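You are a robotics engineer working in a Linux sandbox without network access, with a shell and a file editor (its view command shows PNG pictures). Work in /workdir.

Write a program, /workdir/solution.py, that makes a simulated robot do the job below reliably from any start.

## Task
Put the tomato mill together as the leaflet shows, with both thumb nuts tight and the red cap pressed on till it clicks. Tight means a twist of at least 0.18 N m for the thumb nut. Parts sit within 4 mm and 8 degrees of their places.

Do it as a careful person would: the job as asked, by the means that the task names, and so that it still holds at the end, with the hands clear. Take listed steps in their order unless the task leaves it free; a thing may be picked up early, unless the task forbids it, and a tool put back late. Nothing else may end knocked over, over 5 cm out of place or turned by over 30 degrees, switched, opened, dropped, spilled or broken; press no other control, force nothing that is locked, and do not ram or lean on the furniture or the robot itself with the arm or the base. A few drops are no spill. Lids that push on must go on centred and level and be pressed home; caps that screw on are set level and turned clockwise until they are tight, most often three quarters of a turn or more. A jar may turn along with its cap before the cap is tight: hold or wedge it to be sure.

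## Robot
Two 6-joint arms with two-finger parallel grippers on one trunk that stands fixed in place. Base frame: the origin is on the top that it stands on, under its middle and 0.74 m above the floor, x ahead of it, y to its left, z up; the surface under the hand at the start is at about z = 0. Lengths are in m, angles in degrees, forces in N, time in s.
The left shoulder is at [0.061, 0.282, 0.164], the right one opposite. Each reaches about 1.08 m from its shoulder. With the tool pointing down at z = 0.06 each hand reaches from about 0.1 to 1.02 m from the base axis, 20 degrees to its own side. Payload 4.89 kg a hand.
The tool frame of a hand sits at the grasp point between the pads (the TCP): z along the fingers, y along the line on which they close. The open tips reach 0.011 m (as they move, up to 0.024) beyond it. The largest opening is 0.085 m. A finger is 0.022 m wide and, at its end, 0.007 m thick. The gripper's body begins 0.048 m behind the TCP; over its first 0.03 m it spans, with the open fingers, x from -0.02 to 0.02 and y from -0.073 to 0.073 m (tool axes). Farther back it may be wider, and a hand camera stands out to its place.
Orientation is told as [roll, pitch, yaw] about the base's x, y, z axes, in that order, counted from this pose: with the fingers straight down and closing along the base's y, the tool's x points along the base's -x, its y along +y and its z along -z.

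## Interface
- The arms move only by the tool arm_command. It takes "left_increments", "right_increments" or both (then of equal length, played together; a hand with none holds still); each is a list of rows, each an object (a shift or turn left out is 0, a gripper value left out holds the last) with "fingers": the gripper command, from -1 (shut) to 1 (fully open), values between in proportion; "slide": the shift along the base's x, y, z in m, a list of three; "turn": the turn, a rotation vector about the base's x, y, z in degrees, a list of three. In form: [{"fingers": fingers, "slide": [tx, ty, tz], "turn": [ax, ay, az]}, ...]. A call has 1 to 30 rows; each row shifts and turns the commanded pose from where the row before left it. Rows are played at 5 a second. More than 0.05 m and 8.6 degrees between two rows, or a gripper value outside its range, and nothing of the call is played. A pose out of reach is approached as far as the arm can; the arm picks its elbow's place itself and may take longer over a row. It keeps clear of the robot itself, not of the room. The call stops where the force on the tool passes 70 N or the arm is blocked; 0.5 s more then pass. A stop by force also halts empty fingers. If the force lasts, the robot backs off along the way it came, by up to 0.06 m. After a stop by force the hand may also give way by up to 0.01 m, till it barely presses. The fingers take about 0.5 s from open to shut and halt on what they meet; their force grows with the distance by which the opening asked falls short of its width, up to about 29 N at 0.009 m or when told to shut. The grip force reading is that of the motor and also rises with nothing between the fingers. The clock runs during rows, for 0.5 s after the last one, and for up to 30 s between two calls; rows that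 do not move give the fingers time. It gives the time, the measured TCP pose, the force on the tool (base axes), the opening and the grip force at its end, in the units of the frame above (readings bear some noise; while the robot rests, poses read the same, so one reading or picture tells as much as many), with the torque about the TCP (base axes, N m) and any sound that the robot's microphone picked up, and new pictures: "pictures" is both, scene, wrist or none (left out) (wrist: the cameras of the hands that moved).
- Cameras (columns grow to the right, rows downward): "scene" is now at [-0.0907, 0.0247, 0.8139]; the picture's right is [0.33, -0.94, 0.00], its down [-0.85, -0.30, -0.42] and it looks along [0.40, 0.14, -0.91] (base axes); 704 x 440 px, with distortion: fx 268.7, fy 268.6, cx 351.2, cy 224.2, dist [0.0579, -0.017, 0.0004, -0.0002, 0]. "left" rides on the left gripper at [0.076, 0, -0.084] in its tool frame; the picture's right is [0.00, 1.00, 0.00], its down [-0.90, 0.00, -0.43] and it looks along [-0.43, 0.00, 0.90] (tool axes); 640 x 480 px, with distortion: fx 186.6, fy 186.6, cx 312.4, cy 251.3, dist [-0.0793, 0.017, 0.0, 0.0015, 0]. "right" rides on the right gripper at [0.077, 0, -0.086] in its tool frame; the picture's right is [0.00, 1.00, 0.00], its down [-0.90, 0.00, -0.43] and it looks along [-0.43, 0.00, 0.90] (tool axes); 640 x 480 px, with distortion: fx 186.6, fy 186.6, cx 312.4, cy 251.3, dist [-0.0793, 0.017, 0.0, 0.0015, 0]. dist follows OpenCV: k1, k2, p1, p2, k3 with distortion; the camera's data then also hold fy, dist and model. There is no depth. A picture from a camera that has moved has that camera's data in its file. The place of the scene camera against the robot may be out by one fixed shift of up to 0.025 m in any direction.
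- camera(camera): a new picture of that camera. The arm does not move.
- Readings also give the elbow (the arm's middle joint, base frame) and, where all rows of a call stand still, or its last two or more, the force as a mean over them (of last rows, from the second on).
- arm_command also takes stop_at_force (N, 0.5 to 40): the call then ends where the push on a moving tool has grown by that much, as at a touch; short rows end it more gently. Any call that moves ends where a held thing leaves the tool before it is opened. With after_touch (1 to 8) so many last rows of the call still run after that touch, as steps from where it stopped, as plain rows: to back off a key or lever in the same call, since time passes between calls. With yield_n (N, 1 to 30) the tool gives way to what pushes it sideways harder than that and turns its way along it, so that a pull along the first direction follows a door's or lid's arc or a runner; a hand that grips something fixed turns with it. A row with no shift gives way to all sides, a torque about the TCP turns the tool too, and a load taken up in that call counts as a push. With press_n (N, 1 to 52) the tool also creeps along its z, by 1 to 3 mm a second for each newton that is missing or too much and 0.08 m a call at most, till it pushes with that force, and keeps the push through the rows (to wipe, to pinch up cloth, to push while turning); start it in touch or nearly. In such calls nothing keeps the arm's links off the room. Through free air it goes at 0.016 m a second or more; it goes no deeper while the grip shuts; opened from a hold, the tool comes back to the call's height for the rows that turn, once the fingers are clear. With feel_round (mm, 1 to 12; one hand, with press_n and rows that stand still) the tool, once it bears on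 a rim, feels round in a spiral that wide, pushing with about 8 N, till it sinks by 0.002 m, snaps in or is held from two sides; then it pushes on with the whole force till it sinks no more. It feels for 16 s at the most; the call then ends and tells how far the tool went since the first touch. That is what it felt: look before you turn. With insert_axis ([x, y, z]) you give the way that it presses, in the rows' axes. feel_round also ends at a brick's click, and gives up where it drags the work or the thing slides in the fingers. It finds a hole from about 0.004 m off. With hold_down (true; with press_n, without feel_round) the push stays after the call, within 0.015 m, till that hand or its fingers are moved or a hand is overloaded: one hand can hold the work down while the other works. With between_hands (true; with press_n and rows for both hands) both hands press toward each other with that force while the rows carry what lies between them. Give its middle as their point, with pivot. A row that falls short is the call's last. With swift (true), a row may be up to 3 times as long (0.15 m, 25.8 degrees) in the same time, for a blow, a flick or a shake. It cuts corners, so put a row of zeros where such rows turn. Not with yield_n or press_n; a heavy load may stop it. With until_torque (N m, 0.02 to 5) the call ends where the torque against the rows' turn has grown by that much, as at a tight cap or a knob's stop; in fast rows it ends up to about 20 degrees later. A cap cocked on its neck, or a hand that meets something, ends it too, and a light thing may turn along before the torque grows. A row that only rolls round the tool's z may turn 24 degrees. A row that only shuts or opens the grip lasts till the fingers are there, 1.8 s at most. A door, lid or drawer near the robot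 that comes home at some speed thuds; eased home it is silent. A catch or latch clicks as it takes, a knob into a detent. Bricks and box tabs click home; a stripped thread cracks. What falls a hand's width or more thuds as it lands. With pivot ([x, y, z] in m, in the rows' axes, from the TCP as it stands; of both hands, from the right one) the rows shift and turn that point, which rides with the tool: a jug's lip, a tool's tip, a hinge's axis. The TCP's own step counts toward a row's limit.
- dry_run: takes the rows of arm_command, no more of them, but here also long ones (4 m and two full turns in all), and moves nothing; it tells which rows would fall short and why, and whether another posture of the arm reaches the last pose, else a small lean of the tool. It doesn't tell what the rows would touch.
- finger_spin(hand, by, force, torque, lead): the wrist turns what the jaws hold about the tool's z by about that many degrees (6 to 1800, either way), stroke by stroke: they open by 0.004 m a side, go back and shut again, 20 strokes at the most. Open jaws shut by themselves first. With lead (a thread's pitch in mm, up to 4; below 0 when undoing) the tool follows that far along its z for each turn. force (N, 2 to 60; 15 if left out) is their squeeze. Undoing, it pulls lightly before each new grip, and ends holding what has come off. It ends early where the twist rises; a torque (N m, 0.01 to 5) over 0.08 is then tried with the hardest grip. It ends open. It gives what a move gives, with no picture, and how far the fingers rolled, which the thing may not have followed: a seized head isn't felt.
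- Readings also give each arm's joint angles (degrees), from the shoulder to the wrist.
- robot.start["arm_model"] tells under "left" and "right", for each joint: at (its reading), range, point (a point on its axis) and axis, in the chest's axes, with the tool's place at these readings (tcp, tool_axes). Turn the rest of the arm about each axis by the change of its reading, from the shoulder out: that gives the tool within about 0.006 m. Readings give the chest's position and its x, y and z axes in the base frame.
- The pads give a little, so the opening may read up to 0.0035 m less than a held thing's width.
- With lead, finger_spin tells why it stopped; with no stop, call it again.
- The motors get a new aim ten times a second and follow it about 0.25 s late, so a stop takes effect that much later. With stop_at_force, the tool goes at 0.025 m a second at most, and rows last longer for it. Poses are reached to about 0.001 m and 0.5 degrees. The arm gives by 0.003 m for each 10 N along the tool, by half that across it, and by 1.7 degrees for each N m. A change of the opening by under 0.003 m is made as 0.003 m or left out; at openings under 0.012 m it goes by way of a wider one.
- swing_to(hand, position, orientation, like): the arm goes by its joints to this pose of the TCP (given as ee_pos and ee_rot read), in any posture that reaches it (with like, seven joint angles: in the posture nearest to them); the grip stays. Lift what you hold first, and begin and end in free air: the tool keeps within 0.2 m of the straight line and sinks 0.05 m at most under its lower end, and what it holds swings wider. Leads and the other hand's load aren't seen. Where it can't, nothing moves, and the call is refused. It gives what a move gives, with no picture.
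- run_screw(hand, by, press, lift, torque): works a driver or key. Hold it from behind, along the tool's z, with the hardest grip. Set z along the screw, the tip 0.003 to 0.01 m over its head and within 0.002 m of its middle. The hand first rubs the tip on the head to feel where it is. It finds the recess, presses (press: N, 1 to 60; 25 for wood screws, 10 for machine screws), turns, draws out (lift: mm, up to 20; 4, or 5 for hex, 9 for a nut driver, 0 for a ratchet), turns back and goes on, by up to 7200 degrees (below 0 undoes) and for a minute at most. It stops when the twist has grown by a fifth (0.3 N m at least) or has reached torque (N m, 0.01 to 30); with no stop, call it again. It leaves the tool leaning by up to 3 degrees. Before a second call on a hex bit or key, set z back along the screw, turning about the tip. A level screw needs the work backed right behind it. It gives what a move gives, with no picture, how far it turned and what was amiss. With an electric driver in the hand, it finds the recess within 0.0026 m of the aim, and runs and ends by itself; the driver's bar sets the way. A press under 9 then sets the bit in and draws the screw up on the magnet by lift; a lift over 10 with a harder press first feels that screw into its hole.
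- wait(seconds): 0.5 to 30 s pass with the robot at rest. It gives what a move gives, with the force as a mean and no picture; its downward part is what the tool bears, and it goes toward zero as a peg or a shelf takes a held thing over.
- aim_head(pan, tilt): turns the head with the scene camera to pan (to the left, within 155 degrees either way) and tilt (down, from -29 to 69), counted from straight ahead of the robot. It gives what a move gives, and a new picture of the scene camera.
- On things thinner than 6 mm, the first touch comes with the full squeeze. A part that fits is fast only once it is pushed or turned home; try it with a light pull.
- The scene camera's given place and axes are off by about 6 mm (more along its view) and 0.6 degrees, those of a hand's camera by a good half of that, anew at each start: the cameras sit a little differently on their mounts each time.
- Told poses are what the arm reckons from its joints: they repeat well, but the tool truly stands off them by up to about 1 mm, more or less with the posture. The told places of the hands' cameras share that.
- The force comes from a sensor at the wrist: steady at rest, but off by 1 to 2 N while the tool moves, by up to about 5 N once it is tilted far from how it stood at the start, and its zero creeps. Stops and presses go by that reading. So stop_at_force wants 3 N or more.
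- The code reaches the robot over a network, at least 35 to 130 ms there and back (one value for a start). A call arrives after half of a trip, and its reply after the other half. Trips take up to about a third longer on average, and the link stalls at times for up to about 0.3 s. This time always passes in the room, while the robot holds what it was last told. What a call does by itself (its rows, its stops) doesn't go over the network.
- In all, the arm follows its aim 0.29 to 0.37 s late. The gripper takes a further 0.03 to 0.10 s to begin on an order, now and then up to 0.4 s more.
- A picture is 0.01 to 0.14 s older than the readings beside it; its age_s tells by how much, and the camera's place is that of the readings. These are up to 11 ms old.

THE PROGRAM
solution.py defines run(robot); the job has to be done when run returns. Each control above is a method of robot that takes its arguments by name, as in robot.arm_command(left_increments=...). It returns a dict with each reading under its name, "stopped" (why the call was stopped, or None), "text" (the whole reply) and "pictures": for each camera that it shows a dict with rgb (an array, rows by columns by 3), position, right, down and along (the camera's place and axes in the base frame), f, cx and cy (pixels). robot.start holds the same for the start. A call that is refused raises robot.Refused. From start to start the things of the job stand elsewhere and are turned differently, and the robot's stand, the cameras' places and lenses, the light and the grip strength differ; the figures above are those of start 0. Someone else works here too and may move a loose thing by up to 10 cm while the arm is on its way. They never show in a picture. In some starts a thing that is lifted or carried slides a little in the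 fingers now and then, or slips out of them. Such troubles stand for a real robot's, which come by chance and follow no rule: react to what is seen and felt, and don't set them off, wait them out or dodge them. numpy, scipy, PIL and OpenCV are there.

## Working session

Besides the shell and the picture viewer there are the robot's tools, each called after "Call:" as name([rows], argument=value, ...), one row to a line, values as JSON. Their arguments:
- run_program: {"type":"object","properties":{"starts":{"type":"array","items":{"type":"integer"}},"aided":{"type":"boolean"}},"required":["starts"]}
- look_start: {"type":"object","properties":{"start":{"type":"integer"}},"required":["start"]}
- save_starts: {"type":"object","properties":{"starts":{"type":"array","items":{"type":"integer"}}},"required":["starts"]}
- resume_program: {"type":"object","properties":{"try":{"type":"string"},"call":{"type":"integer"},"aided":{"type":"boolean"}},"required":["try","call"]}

Start 0 reads:
clock: 0.0
left_ee_pos: [0.6239, 0.289, 0.3233]
left_ee_rot: [0.0, -0.1, -0.1]
left_wrist_force: [0.0, 0.0, 0.0]
left_moment: [0.0, 0.0, 0.0]
left_opening: 0.0852
left_finger_force: 0.0
left_joint angles: [-0.3, 9.6, 0.0, 83.0, 92.7, 90.0, -0.3]
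left_elbow: [0.1311, 0.413, 0.5831]
right_ee_pos: [0.5111, -0.2311, 0.3334]
right_ee_rot: [0.0, -0.1, -0.1]
right_wrist_force: [0.0, 0.0, 0.0]
right_moment: [0.0, 0.0, 0.0]
right_opening: 0.0852
right_finger_force: 0.0
right_joint angles: [6.8, -3.0, 0.0, 94.9, 92.0, 90.0, 6.9]
right_elbow: [0.0371, -0.4162, 0.588]
chest position: [-0.0001, -0.0001, 0.164]
chest axes: [[1.0, -0.0004, 0.0], [0.0004, 1.0, 0.0], [0.0, 0.0, 1.0]]
head pan, tilt: [19.6, 65.1]
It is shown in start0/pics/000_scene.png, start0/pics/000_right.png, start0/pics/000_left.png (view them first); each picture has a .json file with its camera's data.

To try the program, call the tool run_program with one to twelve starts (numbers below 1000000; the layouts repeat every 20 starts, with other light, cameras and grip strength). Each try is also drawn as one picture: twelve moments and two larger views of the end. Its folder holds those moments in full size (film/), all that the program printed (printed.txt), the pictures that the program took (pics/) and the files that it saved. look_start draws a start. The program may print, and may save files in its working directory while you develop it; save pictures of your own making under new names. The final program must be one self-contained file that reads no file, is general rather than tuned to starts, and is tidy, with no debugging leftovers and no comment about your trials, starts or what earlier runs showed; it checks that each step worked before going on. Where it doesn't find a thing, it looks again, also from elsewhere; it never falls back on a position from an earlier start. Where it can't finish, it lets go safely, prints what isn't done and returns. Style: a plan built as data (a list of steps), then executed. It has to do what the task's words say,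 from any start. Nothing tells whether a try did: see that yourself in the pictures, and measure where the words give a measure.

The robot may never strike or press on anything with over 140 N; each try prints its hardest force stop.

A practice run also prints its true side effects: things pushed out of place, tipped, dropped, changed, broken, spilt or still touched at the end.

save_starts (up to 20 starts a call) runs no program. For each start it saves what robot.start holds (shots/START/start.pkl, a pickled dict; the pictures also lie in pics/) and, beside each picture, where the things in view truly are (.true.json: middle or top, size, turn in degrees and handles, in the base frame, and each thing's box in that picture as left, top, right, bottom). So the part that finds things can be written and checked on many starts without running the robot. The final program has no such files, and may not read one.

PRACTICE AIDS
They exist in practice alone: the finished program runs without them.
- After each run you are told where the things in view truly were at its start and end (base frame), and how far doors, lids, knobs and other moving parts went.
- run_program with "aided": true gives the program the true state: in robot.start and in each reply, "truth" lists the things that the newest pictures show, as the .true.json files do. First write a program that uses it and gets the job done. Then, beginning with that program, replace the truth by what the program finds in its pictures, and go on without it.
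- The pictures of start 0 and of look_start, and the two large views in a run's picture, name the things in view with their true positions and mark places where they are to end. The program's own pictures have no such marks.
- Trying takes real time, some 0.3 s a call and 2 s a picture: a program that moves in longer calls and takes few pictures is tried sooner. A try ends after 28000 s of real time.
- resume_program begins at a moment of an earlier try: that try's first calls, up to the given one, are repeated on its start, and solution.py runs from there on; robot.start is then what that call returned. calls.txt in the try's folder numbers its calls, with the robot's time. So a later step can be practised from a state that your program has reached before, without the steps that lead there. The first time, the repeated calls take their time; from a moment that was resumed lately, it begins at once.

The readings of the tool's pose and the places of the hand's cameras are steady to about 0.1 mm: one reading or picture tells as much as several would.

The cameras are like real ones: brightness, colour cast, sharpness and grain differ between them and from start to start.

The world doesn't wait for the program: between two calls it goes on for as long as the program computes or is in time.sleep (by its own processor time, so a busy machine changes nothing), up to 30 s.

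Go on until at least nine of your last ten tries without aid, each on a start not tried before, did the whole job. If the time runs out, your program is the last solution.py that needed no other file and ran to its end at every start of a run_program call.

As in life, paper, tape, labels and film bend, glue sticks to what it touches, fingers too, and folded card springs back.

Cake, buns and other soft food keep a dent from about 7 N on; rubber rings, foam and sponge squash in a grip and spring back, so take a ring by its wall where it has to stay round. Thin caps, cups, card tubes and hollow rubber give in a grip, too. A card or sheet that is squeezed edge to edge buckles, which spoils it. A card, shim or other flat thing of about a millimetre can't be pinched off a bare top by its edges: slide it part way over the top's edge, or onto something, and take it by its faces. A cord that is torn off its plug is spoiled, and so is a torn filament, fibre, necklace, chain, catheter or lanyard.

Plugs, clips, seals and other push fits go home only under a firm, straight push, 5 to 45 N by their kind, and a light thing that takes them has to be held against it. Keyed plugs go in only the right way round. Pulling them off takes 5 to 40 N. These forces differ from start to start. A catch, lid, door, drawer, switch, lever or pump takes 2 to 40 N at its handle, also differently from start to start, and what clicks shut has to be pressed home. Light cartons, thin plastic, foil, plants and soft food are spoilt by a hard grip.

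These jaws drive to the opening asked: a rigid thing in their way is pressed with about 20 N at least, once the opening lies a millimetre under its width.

```bash
cd /workdir; ls -laR . | head -50; cat start0/pics/*.json; nproc; free -g; python3 -V
```

```text
.:
total 16
drwxr-xr-x  4 agent agent 4096 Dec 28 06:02 .
drwxr-xr-x 22 root  root  4096 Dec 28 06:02 ..
drwxr-xr-x  2 agent agent 4096 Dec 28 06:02 pics
drwxr-xr-x  3 agent agent 4096 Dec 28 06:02 start0

./pics:
total 8
drwxr-xr-x 2 agent agent 4096 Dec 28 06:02 .
drwxr-xr-x 4 agent agent 4096 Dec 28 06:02 ..

./start0:
total 12
drwxr-xr-x 3 agent agent 4096 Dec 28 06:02 .
drwxr-xr-x 4 agent agent 4096 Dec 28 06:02 ..
drwxr-xr-x 2 agent agent 4096 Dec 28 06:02 pics

./start0/pics:
total 1244
drwxr-xr-x 2 agent agent   4096 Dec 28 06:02 .
drwxr-xr-x 3 agent agent   4096 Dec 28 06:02 ..
-rw-r--r-- 1 agent agent    268 Jan  1  1970 000_left.json
-rw-r--r-- 1 agent agent 405832 Jan  1  1970 000_left.png
-rw-r--r-- 1 agent agent    269 Jan  1  1970 000_right.json
-rw-r--r-- 1 agent agent 397226 Jan  1  1970 000_right.png
-rw-r--r-- 1 agent agent    277 Jan  1  1970 000_scene.json
-rw-r--r-- 1 agent agent 446132 Jan  1  1970 000_scene.png
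{"position": [0.5477, 0.2886, 0.4068], "right": [0.0008, 1.0, 0.0003], "down": [0.9024, -0.0008, 0.431], "along": [0.431, -0.0001, -0.9024], "f": 186.6, "cx": 312.4, "cy": 251.3, "fy": 186.6, "dist": [-0.0793, 0.017, 0.0, 0.0015, 0], "model": "radial", "age_s": 0.021}{"position": [0.4344, -0.231, 0.4195], "right": [0.0008, 1.0, 0.0007], "down": [0.9022, -0.0011, 0.4314], "along": [0.4314, 0.0003, -0.9022], "f": 186.6, "cx": 312.4, "cy": 251.3, "fy": 186.6, "dist": [-0.0793, 0.017, 0.0, 0.0015, 0], "model": "radial", "age_s": 0.025}{"position": [-0.0907, 0.0247, 0.8139], "right": [0.3343, -0.9425, 0.0], "down": [-0.8549, -0.3032, -0.4209], "along": [0.3967, 0.1407, -0.9071], "f": 268.7, "cx": 351.2, "cy": 224.2, "fy": 268.6, "dist": [0.0579, -0.017, 0.0004, -0.0002, 0], "model": "radial", "age_s": 0.023}2
               total        used        free      shared  buff/cache   available
Mem:               3           0           3           0           0           3
Swap:              0           0           0
Python 3.13.15
```

View /workdir/start0/pics/000_scene.png

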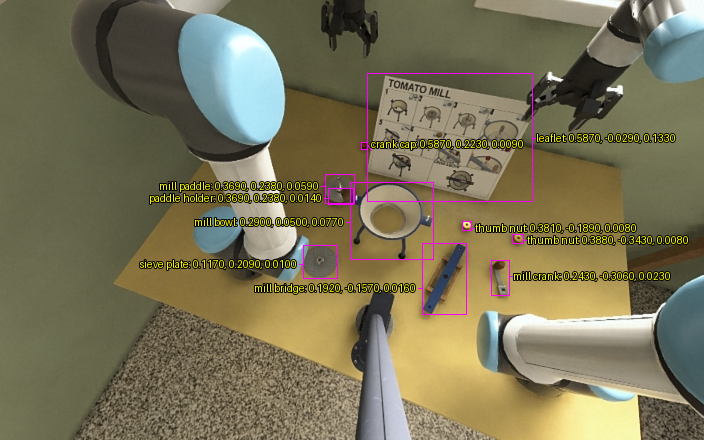

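View /workdir/start0/pics/000_right.png

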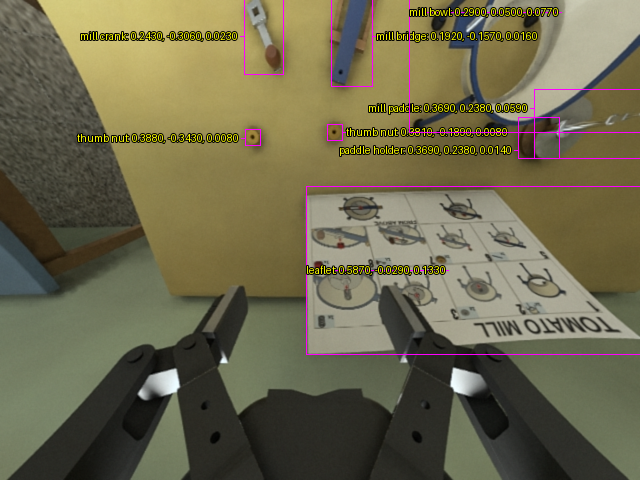

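View /workdir/start0/pics/000_left.png

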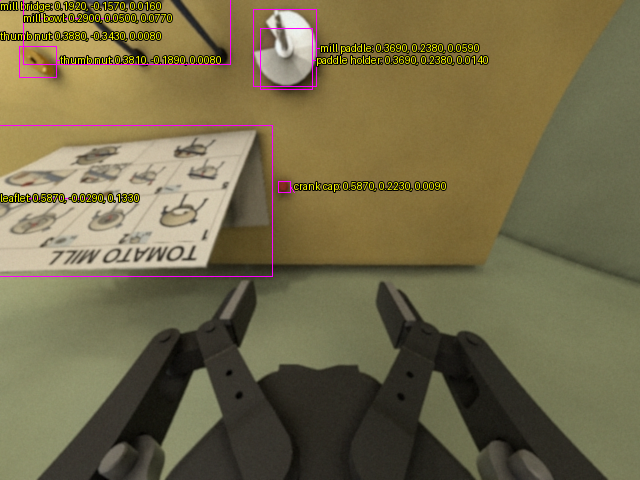

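Call:
save_starts(starts=[0,1,2,3,4,5,6,7,8,9,10,11,12,13,14,15,16,17,18,19])

```text
shots/0: start.pkl, pics/000_scene.true.json, pics/000_right.true.json, pics/000_left.true.json
shots/1: start.pkl, pics/000_scene.true.json, pics/000_right.true.json, pics/000_left.true.json
shots/2: start.pkl, pics/000_scene.true.json, pics/000_right.true.json, pics/000_left.true.json
shots/3: start.pkl, pics/000_scene.true.json, pics/000_right.true.json, pics/000_left.true.json
shots/4: start.pkl, pics/000_scene.true.json, pics/000_right.true.json, pics/000_left.true.json
shots/5: start.pkl, pics/000_scene.true.json, pics/000_right.true.json, pics/000_left.true.json
shots/6: start.pkl, pics/000_scene.true.json, pics/000_right.true.json, pics/000_left.true.json
shots/7: start.pkl, pics/000_scene.true.json, pics/000_right.true.json, pics/000_left.true.json
shots/8: start.pkl, pics/000_scene.true.json, pics/000_right.true.json, pics/000_left.true.json
shots/9: start.pkl, pics/000_scene.true.json, pics/000_right.true.json, pics/000_left.true.json
shots/10: start.pkl, pics/000_scene.true.json, pics/000_right.true.json, pics/000_left.true.json
shots/11: start.pkl, pics/000_scene.true.json, pics/000_right.true.json, pics/000_left.true.json
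shots/12: start.pkl, pics/000_scene.true.json, pics/000_right.true.json, pics/000_left.true.json
shots/13: start.pkl, pics/000_scene.true.json, pics/000_right.true.json, pics/000_left.true.json
shots/14: start.pkl, pics/000_scene.true.json, pics/000_right.true.json, pics/000_left.true.json
shots/15: start.pkl, pics/000_scene.true.json, pics/000_right.true.json, pics/000_left.true.json
shots/16: start.pkl, pics/000_scene.true.json, pics/000_right.true.json, pics/000_left.true.json
shots/17: start.pkl, pics/000_scene.true.json, pics/000_right.true.json, pics/000_left.true.json
shots/18: start.pkl, pics/000_scene.true.json, pics/000_right.true.json, pics/000_left.true.json
shots/19: start.pkl, pics/000_scene.true.json, pics/000_right.true.json, pics/000_left.true.json
```

Call:
look_start(start=1)

```text
clock: 0.0
left_ee_pos: [0.4434, 0.3436, 0.4054]
left_ee_rot: [0.0, 0.0, 0.0]
left_wrist_force: [0.0, 0.0, 0.0]
left_moment: [0.0, 0.0, 0.0]
left_opening: 0.0852
left_finger_force: 0.0
left_joint angles: [-8.8, -16.1, 0.0, 95.1, 79.0, 90.0, -8.8]
left_elbow: [-0.0551, 0.3949, 0.572]
right_ee_pos: [0.5522, -0.0981, 0.3281]
right_ee_rot: [0.0, 0.0, 0.1]
right_wrist_force: [0.0, 0.0, 0.0]
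right_moment: [0.0, 0.0, 0.0]
right_opening: 0.0852
right_finger_force: 0.1
right_joint angles: [20.0, 11.0, 0.0, 80.7, 91.6, 90.0, 20.0]
right_elbow: [0.1341, -0.386, 0.5811]
chest position: [-0.0001, 0.0002, 0.1639]
chest axes: [[1.0, 0.0, 0.0], [0.0, 1.0, 0.0], [0.0, 0.0, 1.0]]
head pan, tilt: [16.7, 58.3]
pictures: runs/002_start1/pics/000_scene.png, runs/002_start1/pics/000_right.png, runs/002_start1/pics/000_left.png
```

```bash
cd /workdir; cat shots/0/pics/000_scene.true.json; echo; ls shots/0/pics runs runs/*; python3 -c "
import pickle
d=pickle.load(open('shots/0/start.pkl','rb'))
for k,v in d.items():
    if k=='pictures':
        for c,p in v.items(): print(c,{a:(b if a!='rgb' else b.shape) for a,b in p.items()})
    else: print(k,repr(v))
"; pip list 2>/dev/null
```

```text
{"time_s": 0.0, "things": [{"name": "sieve plate", "centre": [0.117, 0.209, 0.01], "size": [0.106, 0.106, 0.019], "yaw": 178.0, "tilt": 0, "foot_top_z": [0.0, 0.019], "box": [303, 245, 337, 278]}, {"name": "mill paddle", "centre": [0.369, 0.238, 0.059], "size": [0.098, 0.098, 0.09], "yaw": -82.0, "tilt": 0, "foot_top_z": [0.014, 0.104], "box": [325, 174, 354, 203]}, {"name": "mill bridge", "centre": [0.192, -0.157, 0.016], "size": [0.232, 0.026, 0.008], "yaw": -14.0, "tilt": 0, "foot_top_z": [0.012, 0.02], "box": [422, 243, 466, 314]}, {"name": "mill crank", "centre": [0.243, -0.306, 0.023], "size": [0.092, 0.025, 0.046], "yaw": 23.0, "tilt": 0, "foot_top_z": [0.0, 0.046], "box": [491, 260, 509, 295]}, {"name": "thumb nut", "centre": [0.381, -0.189, 0.008], "size": [0.025, 0.025, 0.016], "yaw": -105.0, "tilt": 0, "foot_top_z": [0.0, 0.016], "box": [462, 221, 471, 230]}, {"name": "thumb nut", "centre": [0.388, -0.343, 0.008], "size": [0.025, 0.025, 0.016], "yaw": 178.0, "tilt": 0, "foot_top_z":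 [0.0, 0.016], "box": [512, 234, 523, 243]}, {"name": "crank cap", "centre": [0.587, 0.223, 0.009], "size": [0.022, 0.022, 0.018], "yaw": -54.0, "tilt": 0, "foot_top_z": [0.0, 0.018], "box": [361, 142, 367, 149]}, {"name": "leaflet", "centre": [0.587, -0.029, 0.133], "size": [0.42, 0.193, 0.265], "yaw": -87.0, "tilt": 0, "foot_top_z": [0.0, 0.265], "box": [367, 73, 532, 201]}, {"name": "paddle holder", "centre": [0.369, 0.238, 0.014], "size": [0.09, 0.09, 0.028], "yaw": -82.0, "tilt": 0, "foot_top_z": [0.0, 0.028], "box": [328, 188, 353, 204]}, {"name": "mill bowl", "centre": [0.29, 0.05, 0.077], "size": [0.232, 0.182, 0.154], "yaw": -90.0, "tilt": 0, "foot_top_z": [0.0, 0.154], "box": [350, 182, 433, 259]}]}
runs:
002_start1

runs/002_start1:
pics

shots/0/pics:
000_left.json
000_left.png
000_left.true.json
000_right.json
000_right.png
000_right.true.json
000_scene.json
000_scene.png
000_scene.true.json
stopped None
text 'clock: 0.0\nleft_ee_pos: [0.6239, 0.289, 0.3233]\nleft_ee_rot: [0.0, -0.1, -0.1]\nleft_wrist_force: [0.0, 0.0, 0.0]\nleft_moment: [0.0, 0.0, 0.0]\nleft_opening: 0.0852\nleft_finger_force: 0.0\nleft_joint angles: [-0.3, 9.6, 0.0, 83.0, 92.7, 90.0, -0.3]\nleft_elbow: [0.1311, 0.413, 0.5831]\nright_ee_pos: [0.5111, -0.2311, 0.3334]\nright_ee_rot: [0.0, -0.1, -0.1]\nright_wrist_force: [0.0, 0.0, 0.0]\nright_moment: [0.0, 0.0, 0.0]\nright_opening: 0.0852\nright_finger_force: 0.0\nright_joint angles: [6.8, -3.0, 0.0, 94.9, 92.0, 90.0, 6.9]\nright_elbow: [0.0371, -0.4162, 0.588]\nchest position: [-0.0001, -0.0001, 0.164]\nchest axes: [[1.0, -0.0004, 0.0], [0.0004, 1.0, 0.0], [0.0, 0.0, 1.0]]\nhead pan, tilt: [19.6, 65.1]'
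clock 0.0
left_ee_pos [0.6239, 0.289, 0.3233]
left_ee_rot [0.0, -0.1, -0.1]
left_wrist_force [0.0, 0.0, 0.0]
left_moment [0.0, 0.0, 0.0]
left_opening 0.0852
left_finger_force 0.0
left_joint angles [-0.3, 9.6, 0.0, 83.0, 92.7, 90.0, -0.3]
left_elbow [0.1311, 0.413, 0.5831]
right_ee_pos [0.5111, -0.2311, 0.3334]
right_ee_rot [0.0, -0.1, -0.1]
right_wrist_force [0.0, 0.0, 0.0]
right_moment [0.0, 0.0, 0.0]
right_opening 0.0852
right_finger_force 0.0
right_joint angles [6.8, -3.0, 0.0, 94.9, 92.0, 90.0, 6.9]
right_elbow [0.0371, -0.4162, 0.588]
chest position [-0.0001, -0.0001, 0.164]
chest axes [[1.0, -0.0004, 0.0], [0.0004, 1.0, 0.0], [0.0, 0.0, 1.0]]
head pan, tilt [19.6, 65.1]
scene {'position': array([-0.0907,  0.0247,  0.8139]), 'right': array([ 0.3343, -0.9425,  0.    ]), 'down': array([-0.8549, -0.3032, -0.4209]), 'along': array([ 0.3967,  0.1407, -0.9071]), 'f': 268.7, 'cx': 351.2, 'cy': 224.2, 'fy': 268.6, 'dist': array([ 0.0579, -0.017 ,  0.0004, -0.0002,  0.    ]), 'model': 'radial', 'age_s': 0.023, 'rgb': (440, 704, 3)}
right {'position': array([ 0.4344, -0.231 ,  0.4195]), 'right': array([8.e-04, 1.e+00, 7.e-04]), 'down': array([ 0.9022, -0.0011,  0.4314]), 'along': array([ 4.314e-01,  3.000e-04, -9.022e-01]), 'f': 186.6, 'cx': 312.4, 'cy': 251.3, 'fy': 186.6, 'dist': array([-0.0793,  0.017 ,  0.    ,  0.0015,  0.    ]), 'model': 'radial', 'age_s': 0.025, 'rgb': (480, 640, 3)}
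left {'position': array([0.5477, 0.2886, 0.4068]), 'right': array([8.e-04, 1.e+00, 3.e-04]), 'down': array([ 9.024e-01, -8.000e-04,  4.310e-01]), 'along': array([ 4.310e-01, -1.000e-04, -9.024e-01]), 'f': 186.6, 'cx': 312.4, 'cy': 251.3, 'fy': 186.6, 'dist': array([-0.0793,  0.017 ,  0.    ,  0.0015,  0.    ]), 'model': 'radial', 'age_s': 0.021, 'rgb': (480, 640, 3)}
arm_model {'left': {'at': [-0.3, 9.64, 0.0, 82.96, 92.68, 90.0, -0.33], 'range': [[-170.0, 170.0], [-95.0, 112.0], [0.0, 0.0], [2.0, 164.0], [-66.0, 273.0], [-170.0, 170.0], [-175.0, 175.0]], 'point': [[0.06, 0.42, 0.0], [0.0607, 0.282, 0.0], [0.0607, 0.282, 0.0], [0.1312, 0.4134, 0.419], [0.5228, 0.4155, 0.4013], [0.5234, 0.2885, 0.4013], [0.6236, 0.289, 0.3014]], 'axis': [[0.0, 0.0, -1.0], [-0.0053, 1.0, 0.0], [0.0, 0.0, 0.0], [-0.0053, 1.0, 0.0], [0.0053, -1.0, 0.0], [1.0, 0.0053, 0.0014], [-0.0014, 0.0, 1.0]], 'slides': [False, False, False, False, False, False, False], 'tcp': [0.6238, 0.289, 0.1594], 'tool_axes': [[-1.0, 0.0005, -0.0014], [0.0005, 1.0, 0.0], [0.0014, 0.0, -1.0]]}, 'right': {'at': [6.85, -2.95, 0.0, 94.87, 92.01, 89.99, 6.88], 'range': [[-170.0, 170.0], [-95.0, 112.0], [0.0, 0.0], [2.0, 164.0], [-66.0, 273.0], [-170.0, 170.0], [-175.0, 175.0]], 'point': [[0.06, -0.42, 0.0], [0.0436, -0.283, 0.0], [0.0436, -0.283, 0.0], [0.0374, -0.4157, 0.4245], [0.4264, -0.369, 0.4114], [0.4113, -0.2429, 0.4114], [0.5107, -0.2309, 0.3116]], 'axis': [[0.0, 0.0, 1.0], [-0.1192, 0.9929, 0.0], [0.0, 0.0, 0.0], [-0.1192, 0.9929, 0.0], [0.1192, -0.9929, 0.0], [-0.9929, -0.1192, -0.0017], [0.0017, 0.0003, -1.0]], 'slides': [False, False, False, False, False, False, False], 'tcp': [0.511, -0.2309, 0.1695], 'tool_axes': [[-1.0, 0.0005, -0.0017], [0.0005, 1.0, 0.0003], [0.0017, 0.0003, -1.0]]}}
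```

View /workdir/runs/002_start1/pics/000_scene.png

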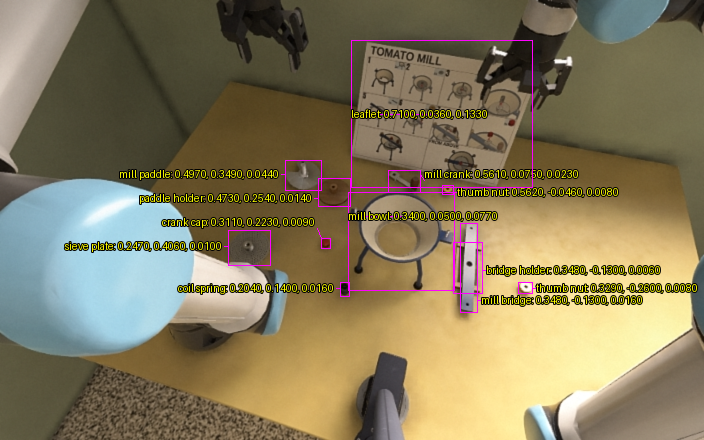

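```bash
cd /workdir; python3 -c "
import json,pickle
for s in range(20):
    seen={}
    for c in ['scene','left','right']:
        for t in json.load(open(f'shots/{s}/pics/000_{c}.true.json'))['things']:
            k=(t['name'],tuple(t['centre']))
            seen.setdefault(k,[t,[]])[1].append(c[0])
    d=pickle.load(open(f'shots/{s}/start.pkl','rb'))
    print('START',s,d['left_ee_pos'],d['right_ee_pos'],d['head pan, tilt'])
    for k in sorted(seen):
        t,c=seen[k]
        print('   %-14s'%t['name'],t['centre'],t['size'],t['yaw'],t['tilt'],''.join(c),{a:b for a,b in t.items() if a not in('name','centre','size','yaw','tilt','box','foot_top_z')} or '')
"; pip list 2>/dev/null; python3 -c "import cv2,scipy,numpy,PIL;print(cv2.__version__,scipy.__version__,numpy.__version__,PIL.__version__)"; which gcc g++ cc
```

```text
START 0 [0.6239, 0.289, 0.3233] [0.5111, -0.2311, 0.3334] [19.6, 65.1]
   crank cap      [0.587, 0.223, 0.009] [0.022, 0.022, 0.018] -54.0 0 slr 
   leaflet        [0.587, -0.029, 0.133] [0.42, 0.193, 0.265] -87.0 0 slr 
   mill bowl      [0.29, 0.05, 0.077] [0.232, 0.182, 0.154] -90.0 0 slr 
   mill bridge    [0.192, -0.157, 0.016] [0.232, 0.026, 0.008] -14.0 0 slr 
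   mill crank     [0.243, -0.306, 0.023] [0.092, 0.025, 0.046] 23.0 0 slr 
   mill paddle    [0.369, 0.238, 0.059] [0.098, 0.098, 0.09] -82.0 0 slr 
   paddle holder  [0.369, 0.238, 0.014] [0.09, 0.09, 0.028] -82.0 0 slr 
   sieve plate    [0.117, 0.209, 0.01] [0.106, 0.106, 0.019] 178.0 0 slr 
   thumb nut      [0.381, -0.189, 0.008] [0.025, 0.025, 0.016] -105.0 0 slr 
   thumb nut      [0.388, -0.343, 0.008] [0.025, 0.025, 0.016] 178.0 0 slr 
START 1 [0.4434, 0.3436, 0.4054] [0.5522, -0.0981, 0.3281] [16.7, 58.3]
   bridge holder  [0.348, -0.13, 0.006] [0.06, 0.122, 0.012] -86.0 0 slr 
   coil spring    [0.204, 0.14, 0.016] [0.021, 0.021, 0.032] 150.0 0 slr 
   crank cap      [0.311, 0.223, 0.009] [0.022, 0.022, 0.018] 117.0 0 slr 
   leaflet        [0.71, 0.036, 0.133] [0.42, 0.193, 0.265] -90.0 0 slr 
   mill bowl      [0.34, 0.05, 0.077] [0.232, 0.182, 0.154] -90.0 0 slr 
   mill bridge    [0.348, -0.13, 0.016] [0.232, 0.026, 0.008] 4.0 0 slr 
   mill crank     [0.561, 0.075, 0.023] [0.092, 0.025, 0.046] -113.0 0 slr 
   mill paddle    [0.497, 0.349, 0.044] [0.098, 0.098, 0.09] 106.0 14 slr 
   paddle holder  [0.473, 0.254, 0.014] [0.09, 0.09, 0.028] -77.0 0 slr 
   sieve plate    [0.247, 0.406, 0.01] [0.106, 0.106, 0.019] 25.0 0 slr 
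   thumb nut      [0.329, -0.26, 0.008] [0.025, 0.025, 0.016] 114.0 0 slr 
   thumb nut      [0.562, -0.046, 0.008] [0.025, 0.025, 0.016] -57.0 0 slr 
START 2 [0.5384, 0.1584, 0.3474] [0.5402, -0.3306, 0.3991] [-2.2, 61.2]
   coil spring    [0.198, 0.109, 0.016] [0.021, 0.021, 0.032] 151.0 0 slr 
   crank cap      [0.484, 0.106, 0.009] [0.022, 0.022, 0.018] 77.0 0 slr 
   leaflet        [0.642, -0.058, 0.133] [0.42, 0.193, 0.265] -85.0 0 slr 
   mill bowl      [0.34, 0.0, 0.077] [0.232, 0.182, 0.154] -90.0 0 slr 
   mill bridge    [0.299, -0.191, 0.016] [0.232, 0.026, 0.008] -15.0 0 slr 
   mill crank     [0.52, -0.388, 0.023] [0.092, 0.025, 0.046] -131.0 0 slr 
   mill paddle    [0.463, 0.356, 0.044] [0.098, 0.098, 0.09] -55.0 14 slr 
   paddle holder  [0.435, 0.205, 0.014] [0.09, 0.09, 0.028] -90.0 0 slr 
   sieve plate    [0.293, 0.354, 0.01] [0.106, 0.106, 0.019] 119.0 0 slr 
   thumb nut      [0.239, -0.357, 0.008] [0.025, 0.025, 0.016] -157.0 0 slr 
   thumb nut      [0.438, -0.267, 0.008] [0.025, 0.025, 0.016] 69.0 0 slr 
START 3 [0.5345, 0.4235, 0.3166] [0.5546, -0.0786, 0.3614] [13.1, 64.8]
   coil spring    [0.231, 0.426, 0.016] [0.021, 0.021, 0.032] -137.0 0 slr 
   crank cap      [0.358, 0.372, 0.009] [0.022, 0.022, 0.018] 112.0 0 slr 
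   leaflet        [0.579, -0.021, 0.133] [0.42, 0.193, 0.265] -87.0 0 slr 
   mill bowl      [0.24, 0.05, 0.077] [0.232, 0.182, 0.154] -90.0 0 slr 
   mill bridge    [0.192, -0.126, 0.016] [0.232, 0.026, 0.008] -12.0 0 slr 
   mill crank     [0.243, -0.257, 0.023] [0.092, 0.025, 0.046] -84.0 0 slr 
   mill paddle    [0.391, 0.154, 0.044] [0.098, 0.098, 0.09] 9.0 14 slr 
   paddle holder  [0.335, 0.255, 0.014] [0.09, 0.09, 0.028] -90.0 0 slr 
   sieve plate    [0.177, 0.287, 0.01] [0.106, 0.106, 0.019] 2.0 0 slr 
   thumb nut      [0.109, -0.232, 0.008] [0.025, 0.025, 0.016] 64.0 0 slr 
   thumb nut      [0.35, -0.241, 0.008] [0.025, 0.025, 0.016] -124.0 0 slr 
START 4 [0.5694, 0.3612, 0.3689] [0.5288, -0.1858, 0.3627] [12.9, 64.2]
   coil spring    [0.437, 0.177, 0.016] [0.021, 0.021, 0.032] 134.0 0 slr 
   crank cap      [0.511, 0.253, 0.009] [0.022, 0.022, 0.018] -77.0 0 slr 
   leaflet        [0.613, -0.027, 0.133] [0.42, 0.193, 0.265] -77.0 0 slr 
   mill bowl      [0.29, 0.05, 0.077] [0.232, 0.182, 0.154] -90.0 0 slr 
   mill bridge    [0.24, -0.175, 0.016] [0.232, 0.026, 0.008] 14.0 0 slr 
   mill crank     [0.504, -0.375, 0.023] [0.092, 0.025, 0.046] 88.0 0 slr 
   mill paddle    [0.411, 0.4, 0.044] [0.098, 0.098, 0.09] -84.0 14 slr 
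   paddle holder  [0.385, 0.255, 0.014] [0.09, 0.09, 0.028] -90.0 0 slr 
   sieve plate    [0.221, 0.403, 0.01] [0.106, 0.106, 0.019] -153.0 0 slr 
   thumb nut      [0.07, -0.169, 0.008] [0.025, 0.025, 0.016] -93.0 0 slr 
   thumb nut      [0.299, -0.305, 0.008] [0.025, 0.025, 0.016] 132.0 0 slr 
START 5 [0.4658, 0.4259, 0.3514] [0.559, -0.0496, 0.3402] [25.5, 61.4]
   bridge holder  [0.37, -0.085, 0.006] [0.06, 0.122, 0.012] -90.0 0 slr 
   coil spring    [0.328, 0.385, 0.016] [0.021, 0.021, 0.032] 77.0 0 slr 
   crank cap      [0.566, 0.255, 0.009] [0.022, 0.022, 0.018] -152.0 0 slr 
   leaflet        [0.703, 0.12, 0.133] [0.42, 0.193, 0.265] -89.0 0 slr 
   mill bowl      [0.34, 0.1, 0.077] [0.232, 0.182, 0.154] -90.0 0 slr 
   mill bridge    [0.37, -0.085, 0.016] [0.232, 0.026, 0.008] 0.0 0 slr 
   mill crank     [0.333, -0.185, 0.023] [0.092, 0.025, 0.046] -70.0 0 slr 
   mill paddle    [0.492, 0.418, 0.044] [0.098, 0.098, 0.09] 10.0 14 slr 
   paddle holder  [0.435, 0.305, 0.014] [0.09, 0.09, 0.028] -90.0 0 slr 
   sieve plate    [0.22, 0.354, 0.01] [0.106, 0.106, 0.019] 114.0 0 slr 
   thumb nut      [0.225, -0.161, 0.008] [0.025, 0.025, 0.016] 150.0 0 slr 
   thumb nut      [0.514, -0.167, 0.008] [0.025, 0.025, 0.016] -70.0 0 slr 
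START 6 [0.5037, 0.2473, 0.3647] [0.4896, -0.2738, 0.3788] [0.4, 65.6]
   bridge holder  [0.315, -0.127, 0.006] [0.06, 0.122, 0.012] -91.0 0 slr 
   coil spring    [0.221, 0.376, 0.016] [0.021, 0.021, 0.032] 124.0 0 slr 
   crank cap      [0.386, 0.365, 0.009] [0.022, 0.022, 0.018] -1.0 0 slr 
   leaflet        [0.642, 0.146, 0.133] [0.42, 0.193, 0.265] -94.0 0 slr 
   mill bowl      [0.29, 0.05, 0.077] [0.232, 0.182, 0.154] -90.0 0 slr 
   mill bridge    [0.315, -0.127, 0.016] [0.232, 0.026, 0.008] -1.0 0 slr 
   mill crank     [0.234, -0.425, 0.023] [0.092, 0.025, 0.046] 32.0 0 slr 
   mill paddle    [0.457, 0.119, 0.044] [0.098, 0.098, 0.09] 172.0 14 slr 
   paddle holder  [0.385, 0.255, 0.014] [0.09, 0.09, 0.028] -90.0 0 slr 
   sieve plate    [0.083, 0.25, 0.01] [0.106, 0.106, 0.019] 26.0 0 slr 
   thumb nut      [0.262, -0.204, 0.008] [0.025, 0.025, 0.016] 69.0 0 slr 
   thumb nut      [0.309, -0.289, 0.008] [0.025, 0.025, 0.016] 157.0 0 slr 
START 7 [0.5577, 0.0604, 0.3678] [0.5032, -0.4132, 0.3732] [5.1, 58.1]
   bridge holder  [0.385, -0.186, 0.006] [0.06, 0.122, 0.012] -74.0 0 slr 
   coil spring    [0.479, 0.032, 0.016] [0.021, 0.021, 0.032] 17.0 0 slr 
   crank cap      [0.423, 0.336, 0.009] [0.022, 0.022, 0.018] -166.0 0 slr 
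   leaflet        [0.688, -0.063, 0.133] [0.42, 0.193, 0.265] -88.0 0 slr 
   mill bowl      [0.34, 0.0, 0.077] [0.232, 0.182, 0.154] -90.0 0 slr 
   mill bridge    [0.385, -0.186, 0.016] [0.232, 0.026, 0.008] 16.0 0 slr 
   mill crank     [0.352, -0.317, 0.023] [0.092, 0.025, 0.046] 91.0 0 slr 
   mill paddle    [0.526, 0.254, 0.043] [0.098, 0.098, 0.09] 68.0 20 slr 
   paddle holder  [0.457, 0.205, 0.014] [0.09, 0.09, 0.028] -107.0 0 slr 
   sieve plate    [0.271, 0.199, 0.01] [0.106, 0.106, 0.019] 173.0 0 slr 
   thumb nut      [0.442, -0.366, 0.008] [0.025, 0.025, 0.016] -30.0 0 slr 
   thumb nut      [0.519, -0.352, 0.008] [0.025, 0.025, 0.016] -65.0 0 slr 
START 8 [0.5127, 0.319, 0.4231] [0.4697, -0.0693, 0.4038] [2.1, 62.6]
   bridge holder  [0.265, -0.072, 0.006] [0.06, 0.122, 0.012] -81.0 0 slr 
   coil spring    [0.302, 0.444, 0.016] [0.021, 0.021, 0.032] -29.0 0 slr 
   crank cap      [0.373, 0.312, 0.009] [0.022, 0.022, 0.018] -47.0 0 slr 
   leaflet        [0.652, 0.021, 0.133] [0.42, 0.193, 0.265] -98.0 0 slr 
   mill bowl      [0.34, 0.1, 0.077] [0.232, 0.182, 0.154] -90.0 0 slr 
   mill bridge    [0.265, -0.072, 0.016] [0.232, 0.026, 0.008] 9.0 0 slr 
   mill crank     [0.452, -0.314, 0.023] [0.092, 0.025, 0.046] -102.0 0 slr 
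   mill paddle    [0.553, 0.422, 0.044] [0.098, 0.098, 0.09] -92.0 13 slr 
   paddle holder  [0.459, 0.352, 0.014] [0.09, 0.09, 0.028] -105.0 0 slr 
   sieve plate    [0.169, 0.248, 0.01] [0.106, 0.106, 0.019] -102.0 0 slr 
   thumb nut      [0.363, -0.24, 0.008] [0.025, 0.025, 0.016] -32.0 0 slr 
   thumb nut      [0.375, -0.168, 0.008] [0.025, 0.025, 0.016] 63.0 0 slr 
START 9 [0.4716, 0.4025, 0.3859] [0.5584, -0.0563, 0.3302] [8.8, 64.4]
   bridge holder  [0.331, -0.083, 0.006] [0.06, 0.122, 0.012] -73.0 0 slr 
   coil spring    [0.306, 0.304, 0.016] [0.021, 0.021, 0.032] -91.0 0 slr 
   crank cap      [0.207, 0.441, 0.009] [0.022, 0.022, 0.018] -136.0 0 slr 
   leaflet        [0.654, 0.03, 0.133] [0.42, 0.193, 0.265] -103.0 0 slr 
   mill bowl      [0.34, 0.1, 0.077] [0.232, 0.182, 0.154] -90.0 0 slr 
   mill bridge    [0.331, -0.083, 0.016] [0.232, 0.026, 0.008] 17.0 0 slr 
   mill crank     [0.134, -0.194, 0.023] [0.092, 0.025, 0.046] 73.0 0 slr 
   mill paddle    [0.369, 0.504, 0.044] [0.098, 0.098, 0.09] 13.0 13 slr 
   paddle holder  [0.435, 0.305, 0.014] [0.09, 0.09, 0.028] -90.0 0 slr 
   sieve plate    [0.15, 0.288, 0.01] [0.106, 0.106, 0.019] -103.0 0 slr 
   thumb nut      [0.345, -0.266, 0.008] [0.025, 0.025, 0.016] 94.0 0 slr 
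   thumb nut      [0.435, -0.213, 0.008] [0.025, 0.025, 0.016] -149.0 0 slr 
START 10 [0.4653, 0.0948, 0.3722] [0.4829, -0.4171, 0.366] [10.5, 67.2]
   bridge holder  [0.314, -0.226, 0.006] [0.06, 0.122, 0.012] -86.0 0 slr 
   coil spring    [0.206, 0.254, 0.016] [0.021, 0.021, 0.032] 124.0 0 slr 
   crank cap      [0.349, 0.306, 0.009] [0.022, 0.022, 0.018] -25.0 0 slr 
   leaflet        [0.632, -0.172, 0.133] [0.42, 0.193, 0.265] -90.0 0 slr 
   mill bowl      [0.29, -0.05, 0.077] [0.232, 0.182, 0.154] -90.0 0 slr 
   mill bridge    [0.314, -0.226, 0.016] [0.232, 0.026, 0.008] 4.0 0 slr 
   mill crank     [0.112, -0.267, 0.023] [0.092, 0.025, 0.046] -97.0 0 slr 
   mill paddle    [0.369, 0.168, 0.051] [0.098, 0.098, 0.09] 97.0 22 slr 
   paddle holder  [0.368, 0.202, 0.014] [0.09, 0.09, 0.028] -80.0 0 slr 
   sieve plate    [0.112, 0.14, 0.01] [0.106, 0.106, 0.019] -25.0 0 slr 
   thumb nut      [0.354, -0.301, 0.008] [0.025, 0.025, 0.016] 35.0 0 slr 
   thumb nut      [0.468, -0.224, 0.008] [0.025, 0.025, 0.016] 12.0 0 slr 
START 11 [0.4497, 0.6367, 0.3174] [0.6532, -0.2818, 0.3178] [9.7, 62.3]
   coil spring    [0.361, 0.53, 0.016] [0.021, 0.021, 0.032] -89.0 0 slr 
   crank cap      [0.243, 0.447, 0.009] [0.022, 0.022, 0.018] -142.0 0 slr 
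   mill bridge    [0.277, -0.031, 0.016] [0.232, 0.026, 0.008] -5.0 0 slr 
   mill crank     [0.493, 0.082, 0.023] [0.092, 0.025, 0.046] 9.0 0 slr 
   mill paddle    [0.507, 0.425, 0.044] [0.098, 0.098, 0.09] -101.0 14 slr 
   paddle holder  [0.404, 0.379, 0.014] [0.09, 0.09, 0.028] -114.0 0 slr 
   sieve plate    [0.154, 0.271, 0.01] [0.106, 0.106, 0.019] -163.0 0 slr 
   thumb nut      [0.341, -0.133, 0.008] [0.025, 0.025, 0.016] 35.0 0 slr 
   thumb nut      [0.45, -0.163, 0.008] [0.025, 0.025, 0.016] 148.0 0 slr 
START 12 [0.4527, 0.1424, 0.4077] [0.4964, -0.2609, 0.3609] [10.8, 65.3]
   bridge holder  [0.391, -0.182, 0.006] [0.06, 0.122, 0.012] -90.0 0 slr 
   coil spring    [0.193, 0.087, 0.016] [0.021, 0.021, 0.032] 75.0 0 slr 
   crank cap      [0.489, 0.104, 0.009] [0.022, 0.022, 0.018] 72.0 0 slr 
   leaflet        [0.698, -0.118, 0.133] [0.42, 0.193, 0.265] -90.0 0 slr 
   mill bowl      [0.34, 0.0, 0.077] [0.232, 0.182, 0.154] -90.0 0 slr 
   mill bridge    [0.391, -0.182, 0.016] [0.232, 0.026, 0.008] 0.0 0 slr 
   mill crank     [0.229, -0.281, 0.023] [0.092, 0.025, 0.046] -48.0 0 slr 
   mill paddle    [0.357, 0.372, 0.044] [0.098, 0.098, 0.09] 91.0 14 slr 
   paddle holder  [0.435, 0.205, 0.014] [0.09, 0.09, 0.028] -90.0 0 slr 
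   sieve plate    [0.101, 0.208, 0.01] [0.106, 0.106, 0.019] -70.0 0 slr 
   thumb nut      [0.483, -0.245, 0.008] [0.025, 0.025, 0.016] -107.0 0 slr 
   thumb nut      [0.555, -0.033, 0.008] [0.025, 0.025, 0.016] 49.0 0 slr 
START 13 [0.5051, 0.2444, 0.4072] [0.4538, -0.14, 0.4176] [14.2, 64.6]
   bridge holder  [0.291, -0.189, 0.006] [0.06, 0.122, 0.012] -100.0 0 slr 
   coil spring    [0.16, 0.105, 0.016] [0.021, 0.021, 0.032] -15.0 0 slr 
   crank cap      [0.469, 0.09, 0.009] [0.022, 0.022, 0.018] -155.0 0 slr 
   leaflet        [0.707, 0.002, 0.133] [0.42, 0.193, 0.265] -90.0 0 slr 
   mill bowl      [0.34, 0.0, 0.077] [0.232, 0.182, 0.154] -90.0 0 slr 
   mill bridge    [0.291, -0.189, 0.016] [0.232, 0.026, 0.008] -10.0 0 slr 
   mill crank     [0.48, -0.019, 0.023] [0.092, 0.025, 0.046] -85.0 0 slr 
   mill paddle    [0.38, 0.235, 0.044] [0.098, 0.098, 0.09] -52.0 12 slr 
   paddle holder  [0.442, 0.222, 0.014] [0.09, 0.09, 0.028] -96.0 0 slr 
   sieve plate    [0.135, 0.246, 0.01] [0.106, 0.106, 0.019] -91.0 0 slr 
   thumb nut      [0.165, -0.278, 0.008] [0.025, 0.025, 0.016] 180.0 0 slr 
   thumb nut      [0.516, -0.183, 0.008] [0.025, 0.025, 0.016] 165.0 0 slr 
START 14 [0.5553, 0.0785, 0.3731] [0.5978, -0.3953, 0.3714] [5.5, 66.4]
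   coil spring    [0.413, 0.099, 0.016] [0.021, 0.021, 0.032] -61.0 0 slr 
   crank cap      [0.252, 0.314, 0.009] [0.022, 0.022, 0.018] 52.0 0 slr 
   leaflet        [0.606, 0.024, 0.133] [0.42, 0.193, 0.265] -88.0 0 slr 
   mill bowl      [0.29, 0.0, 0.077] [0.232, 0.182, 0.154] -90.0 0 slr 
   mill bridge    [0.369, -0.188, 0.016] [0.232, 0.026, 0.008] -18.0 0 slr 
   mill crank     [0.094, -0.274, 0.023] [0.092, 0.025, 0.046] 73.0 0 slr 
   mill paddle    [0.37, 0.246, 0.059] [0.098, 0.098, 0.09] -78.0 0 slr 
   paddle holder  [0.37, 0.246, 0.014] [0.09, 0.09, 0.028] -78.0 0 slr 
   sieve plate    [0.117, 0.212, 0.01] [0.106, 0.106, 0.019] -90.0 0 slr 
   thumb nut      [0.315, -0.28, 0.008] [0.025, 0.025, 0.016] 76.0 0 slr 
   thumb nut      [0.384, -0.329, 0.008] [0.025, 0.025, 0.016] -163.0 0 slr 
START 15 [0.4715, 0.0548, 0.4178] [0.6111, -0.4691, 0.3223] [-9.3, 65.9]
   bridge holder  [0.388, -0.265, 0.006] [0.06, 0.122, 0.012] -105.0 0 slr 
   coil spring    [0.306, 0.31, 0.016] [0.021, 0.021, 0.032] -111.0 0 slr 
   crank cap      [0.222, 0.152, 0.009] [0.022, 0.022, 0.018] 124.0 0 slr 
   leaflet        [0.604, 0.069, 0.133] [0.42, 0.193, 0.265] -89.0 0 slr 
   mill bowl      [0.29, -0.05, 0.077] [0.232, 0.182, 0.154] -90.0 0 slr 
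   mill bridge    [0.388, -0.265, 0.016] [0.232, 0.026, 0.008] -15.0 0 slr 
   mill crank     [0.302, -0.422, 0.023] [0.092, 0.025, 0.046] -134.0 0 slr 
   mill paddle    [0.418, 0.165, 0.052] [0.098, 0.098, 0.09] 81.0 14 slr 
   paddle holder  [0.368, 0.175, 0.014] [0.09, 0.09, 0.028] -98.0 0 slr 
   sieve plate    [0.068, 0.179, 0.01] [0.106, 0.106, 0.019] 52.0 0 slr 
   thumb nut      [0.219, -0.24, 0.008] [0.025, 0.025, 0.016] -9.0 0 slr 
   thumb nut      [0.416, -0.019, 0.008] [0.025, 0.025, 0.016] -74.0 0 slr 
START 16 [0.5423, 0.2664, 0.4073] [0.5299, -0.1849, 0.397] [11.4, 61.8]
   coil spring    [0.148, 0.193, 0.016] [0.021, 0.021, 0.032] -131.0 0 slr 
   crank cap      [0.337, 0.458, 0.009] [0.022, 0.022, 0.018] 43.0 0 slr 
   leaflet        [0.64, 0.058, 0.133] [0.42, 0.193, 0.265] -90.0 0 slr 
   mill bowl      [0.34, 0.1, 0.077] [0.232, 0.182, 0.154] -90.0 0 slr 
   mill bridge    [0.319, -0.077, 0.016] [0.232, 0.026, 0.008] -14.0 0 slr 
   mill crank     [0.217, -0.298, 0.023] [0.092, 0.025, 0.046] -99.0 0 slr 
   mill paddle    [0.457, 0.292, 0.044] [0.098, 0.098, 0.09] 162.0 13 slr 
   paddle holder  [0.387, 0.298, 0.014] [0.09, 0.09, 0.028] -130.0 0 slr 
   sieve plate    [0.192, 0.381, 0.01] [0.106, 0.106, 0.019] -93.0 0 slr 
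   thumb nut      [0.265, -0.195, 0.008] [0.025, 0.025, 0.016] 168.0 0 slr 
   thumb nut      [0.433, -0.214, 0.008] [0.025, 0.025, 0.016] 91.0 0 slr 
START 17 [0.4794, 0.2923, 0.3364] [0.5565, -0.0702, 0.3459] [2.3, 60.0]
   bridge holder  [0.399, -0.229, 0.006] [0.06, 0.122, 0.012] -122.0 0 slr 
   coil spring    [0.244, 0.404, 0.016] [0.021, 0.021, 0.032] -104.0 0 slr 
   crank cap      [0.464, 0.422, 0.009] [0.022, 0.022, 0.018] -131.0 0 slr 
   leaflet        [0.679, -0.007, 0.133] [0.42, 0.193, 0.265] -94.0 0 slr 
   mill bowl      [0.34, 0.0, 0.077] [0.232, 0.182, 0.154] -90.0 0 slr 
   mill bridge    [0.399, -0.229, 0.016] [0.232, 0.026, 0.008] -32.0 0 slr 
   mill crank     [0.487, -0.068, 0.023] [0.092, 0.025, 0.046] 120.0 0 slr 
   mill paddle    [0.542, 0.318, 0.044] [0.098, 0.098, 0.09] -85.0 14 slr 
   paddle holder  [0.484, 0.196, 0.014] [0.09, 0.09, 0.028] -77.0 0 slr 
   sieve plate    [0.339, 0.241, 0.01] [0.106, 0.106, 0.019] 62.0 0 slr 
   thumb nut      [0.124, -0.079, 0.008] [0.025, 0.025, 0.016] -113.0 0 slr 
   thumb nut      [0.184, -0.284, 0.008] [0.025, 0.025, 0.016] -138.0 0 slr 
START 18 [0.442, 0.1731, 0.4198] [0.5103, -0.2322, 0.3361] [2.0, 62.3]
   bridge holder  [0.344, -0.188, 0.006] [0.06, 0.122, 0.012] -78.0 0 slr 
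   coil spring    [0.339, 0.334, 0.016] [0.021, 0.021, 0.032] -69.0 0 slr 
   crank cap      [0.492, 0.114, 0.009] [0.022, 0.022, 0.018] -5.0 0 slr 
   leaflet        [0.664, -0.11, 0.133] [0.42, 0.193, 0.265] -77.0 0 slr 
   mill bowl      [0.34, 0.0, 0.077] [0.232, 0.182, 0.154] -90.0 0 slr 
   mill bridge    [0.344, -0.188, 0.016] [0.232, 0.026, 0.008] 12.0 0 slr 
   mill crank     [0.274, -0.347, 0.023] [0.092, 0.025, 0.046] 100.0 0 slr 
   mill paddle    [0.477, 0.316, 0.044] [0.098, 0.098, 0.09] 173.0 14 slr 
   paddle holder  [0.435, 0.205, 0.014] [0.09, 0.09, 0.028] -90.0 0 slr 
   sieve plate    [0.23, 0.223, 0.01] [0.106, 0.106, 0.019] 15.0 0 slr 
   thumb nut      [0.157, -0.249, 0.008] [0.025, 0.025, 0.016] -1.0 0 slr 
   thumb nut      [0.356, -0.283, 0.008] [0.025, 0.025, 0.016] 131.0 0 slr 
START 19 [0.3883, -0.0082, 0.3821] [0.5139, -0.6063, 0.354] [-12.6, 64.9]
   bridge holder  [0.365, -0.235, 0.006] [0.06, 0.122, 0.012] -88.0 0 slr 
   coil spring    [0.114, 0.074, 0.016] [0.021, 0.021, 0.032] 10.0 0 slr 
   crank cap      [0.378, 0.3, 0.009] [0.022, 0.022, 0.018] -21.0 0 slr 
   leaflet        [0.605, 0.04, 0.133] [0.42, 0.193, 0.265] -89.0 0 slr 
   mill bowl      [0.24, -0.05, 0.077] [0.232, 0.182, 0.154] -90.0 0 slr 
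   mill bridge    [0.365, -0.235, 0.016] [0.232, 0.026, 0.008] 2.0 0 slr 
   mill crank     [0.204, -0.479, 0.023] [0.092, 0.025, 0.046] 37.0 0 slr 
   mill paddle    [0.381, 0.172, 0.051] [0.098, 0.098, 0.09] 145.0 22 slr 
   paddle holder  [0.338, 0.192, 0.014] [0.09, 0.09, 0.028] -92.0 0 slr 
   sieve plate    [0.18, 0.208, 0.01] [0.106, 0.106, 0.019] -102.0 0 slr 
   thumb nut      [0.069, -0.276, 0.008] [0.025, 0.025, 0.016] -17.0 0 slr 
   thumb nut      [0.132, -0.199, 0.008] [0.025, 0.025, 0.016] 145.0 0 slr 
4.12.0 1.16.1 2.3.5 12.3.0which: no gcc in (/usr/local/sbin:/usr/local/bin:/usr/sbin:/usr/bin:/sbin:/bin)
which: no g++ in (/usr/local/sbin:/usr/local/bin:/usr/sbin:/usr/bin:/sbin:/bin)
which: no cc in (/usr/local/sbin:/usr/local/bin:/usr/sbin:/usr/bin:/sbin:/bin)
```

```bash
cd /workdir; mkdir -p v; python3 -c "
import cv2,numpy as np
for g in range(0,20,10):
  ims=[cv2.imread(f'shots/{s}/pics/000_scene.png') for s in range(g,g+10)]
  ims=[cv2.putText(i[20:400,60:660].copy(),str(g+k),(10,30),0,1,(0,0,255),2) for k,i in enumerate(ims)]
  ims+= [ims[0]*0]*2
  cv2.imwrite(f'v/m{g}.png',np.vstack([np.hstack(ims[r*3:r*3+3]) for r in range(4)]))
"
```

```text
(no output)
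```

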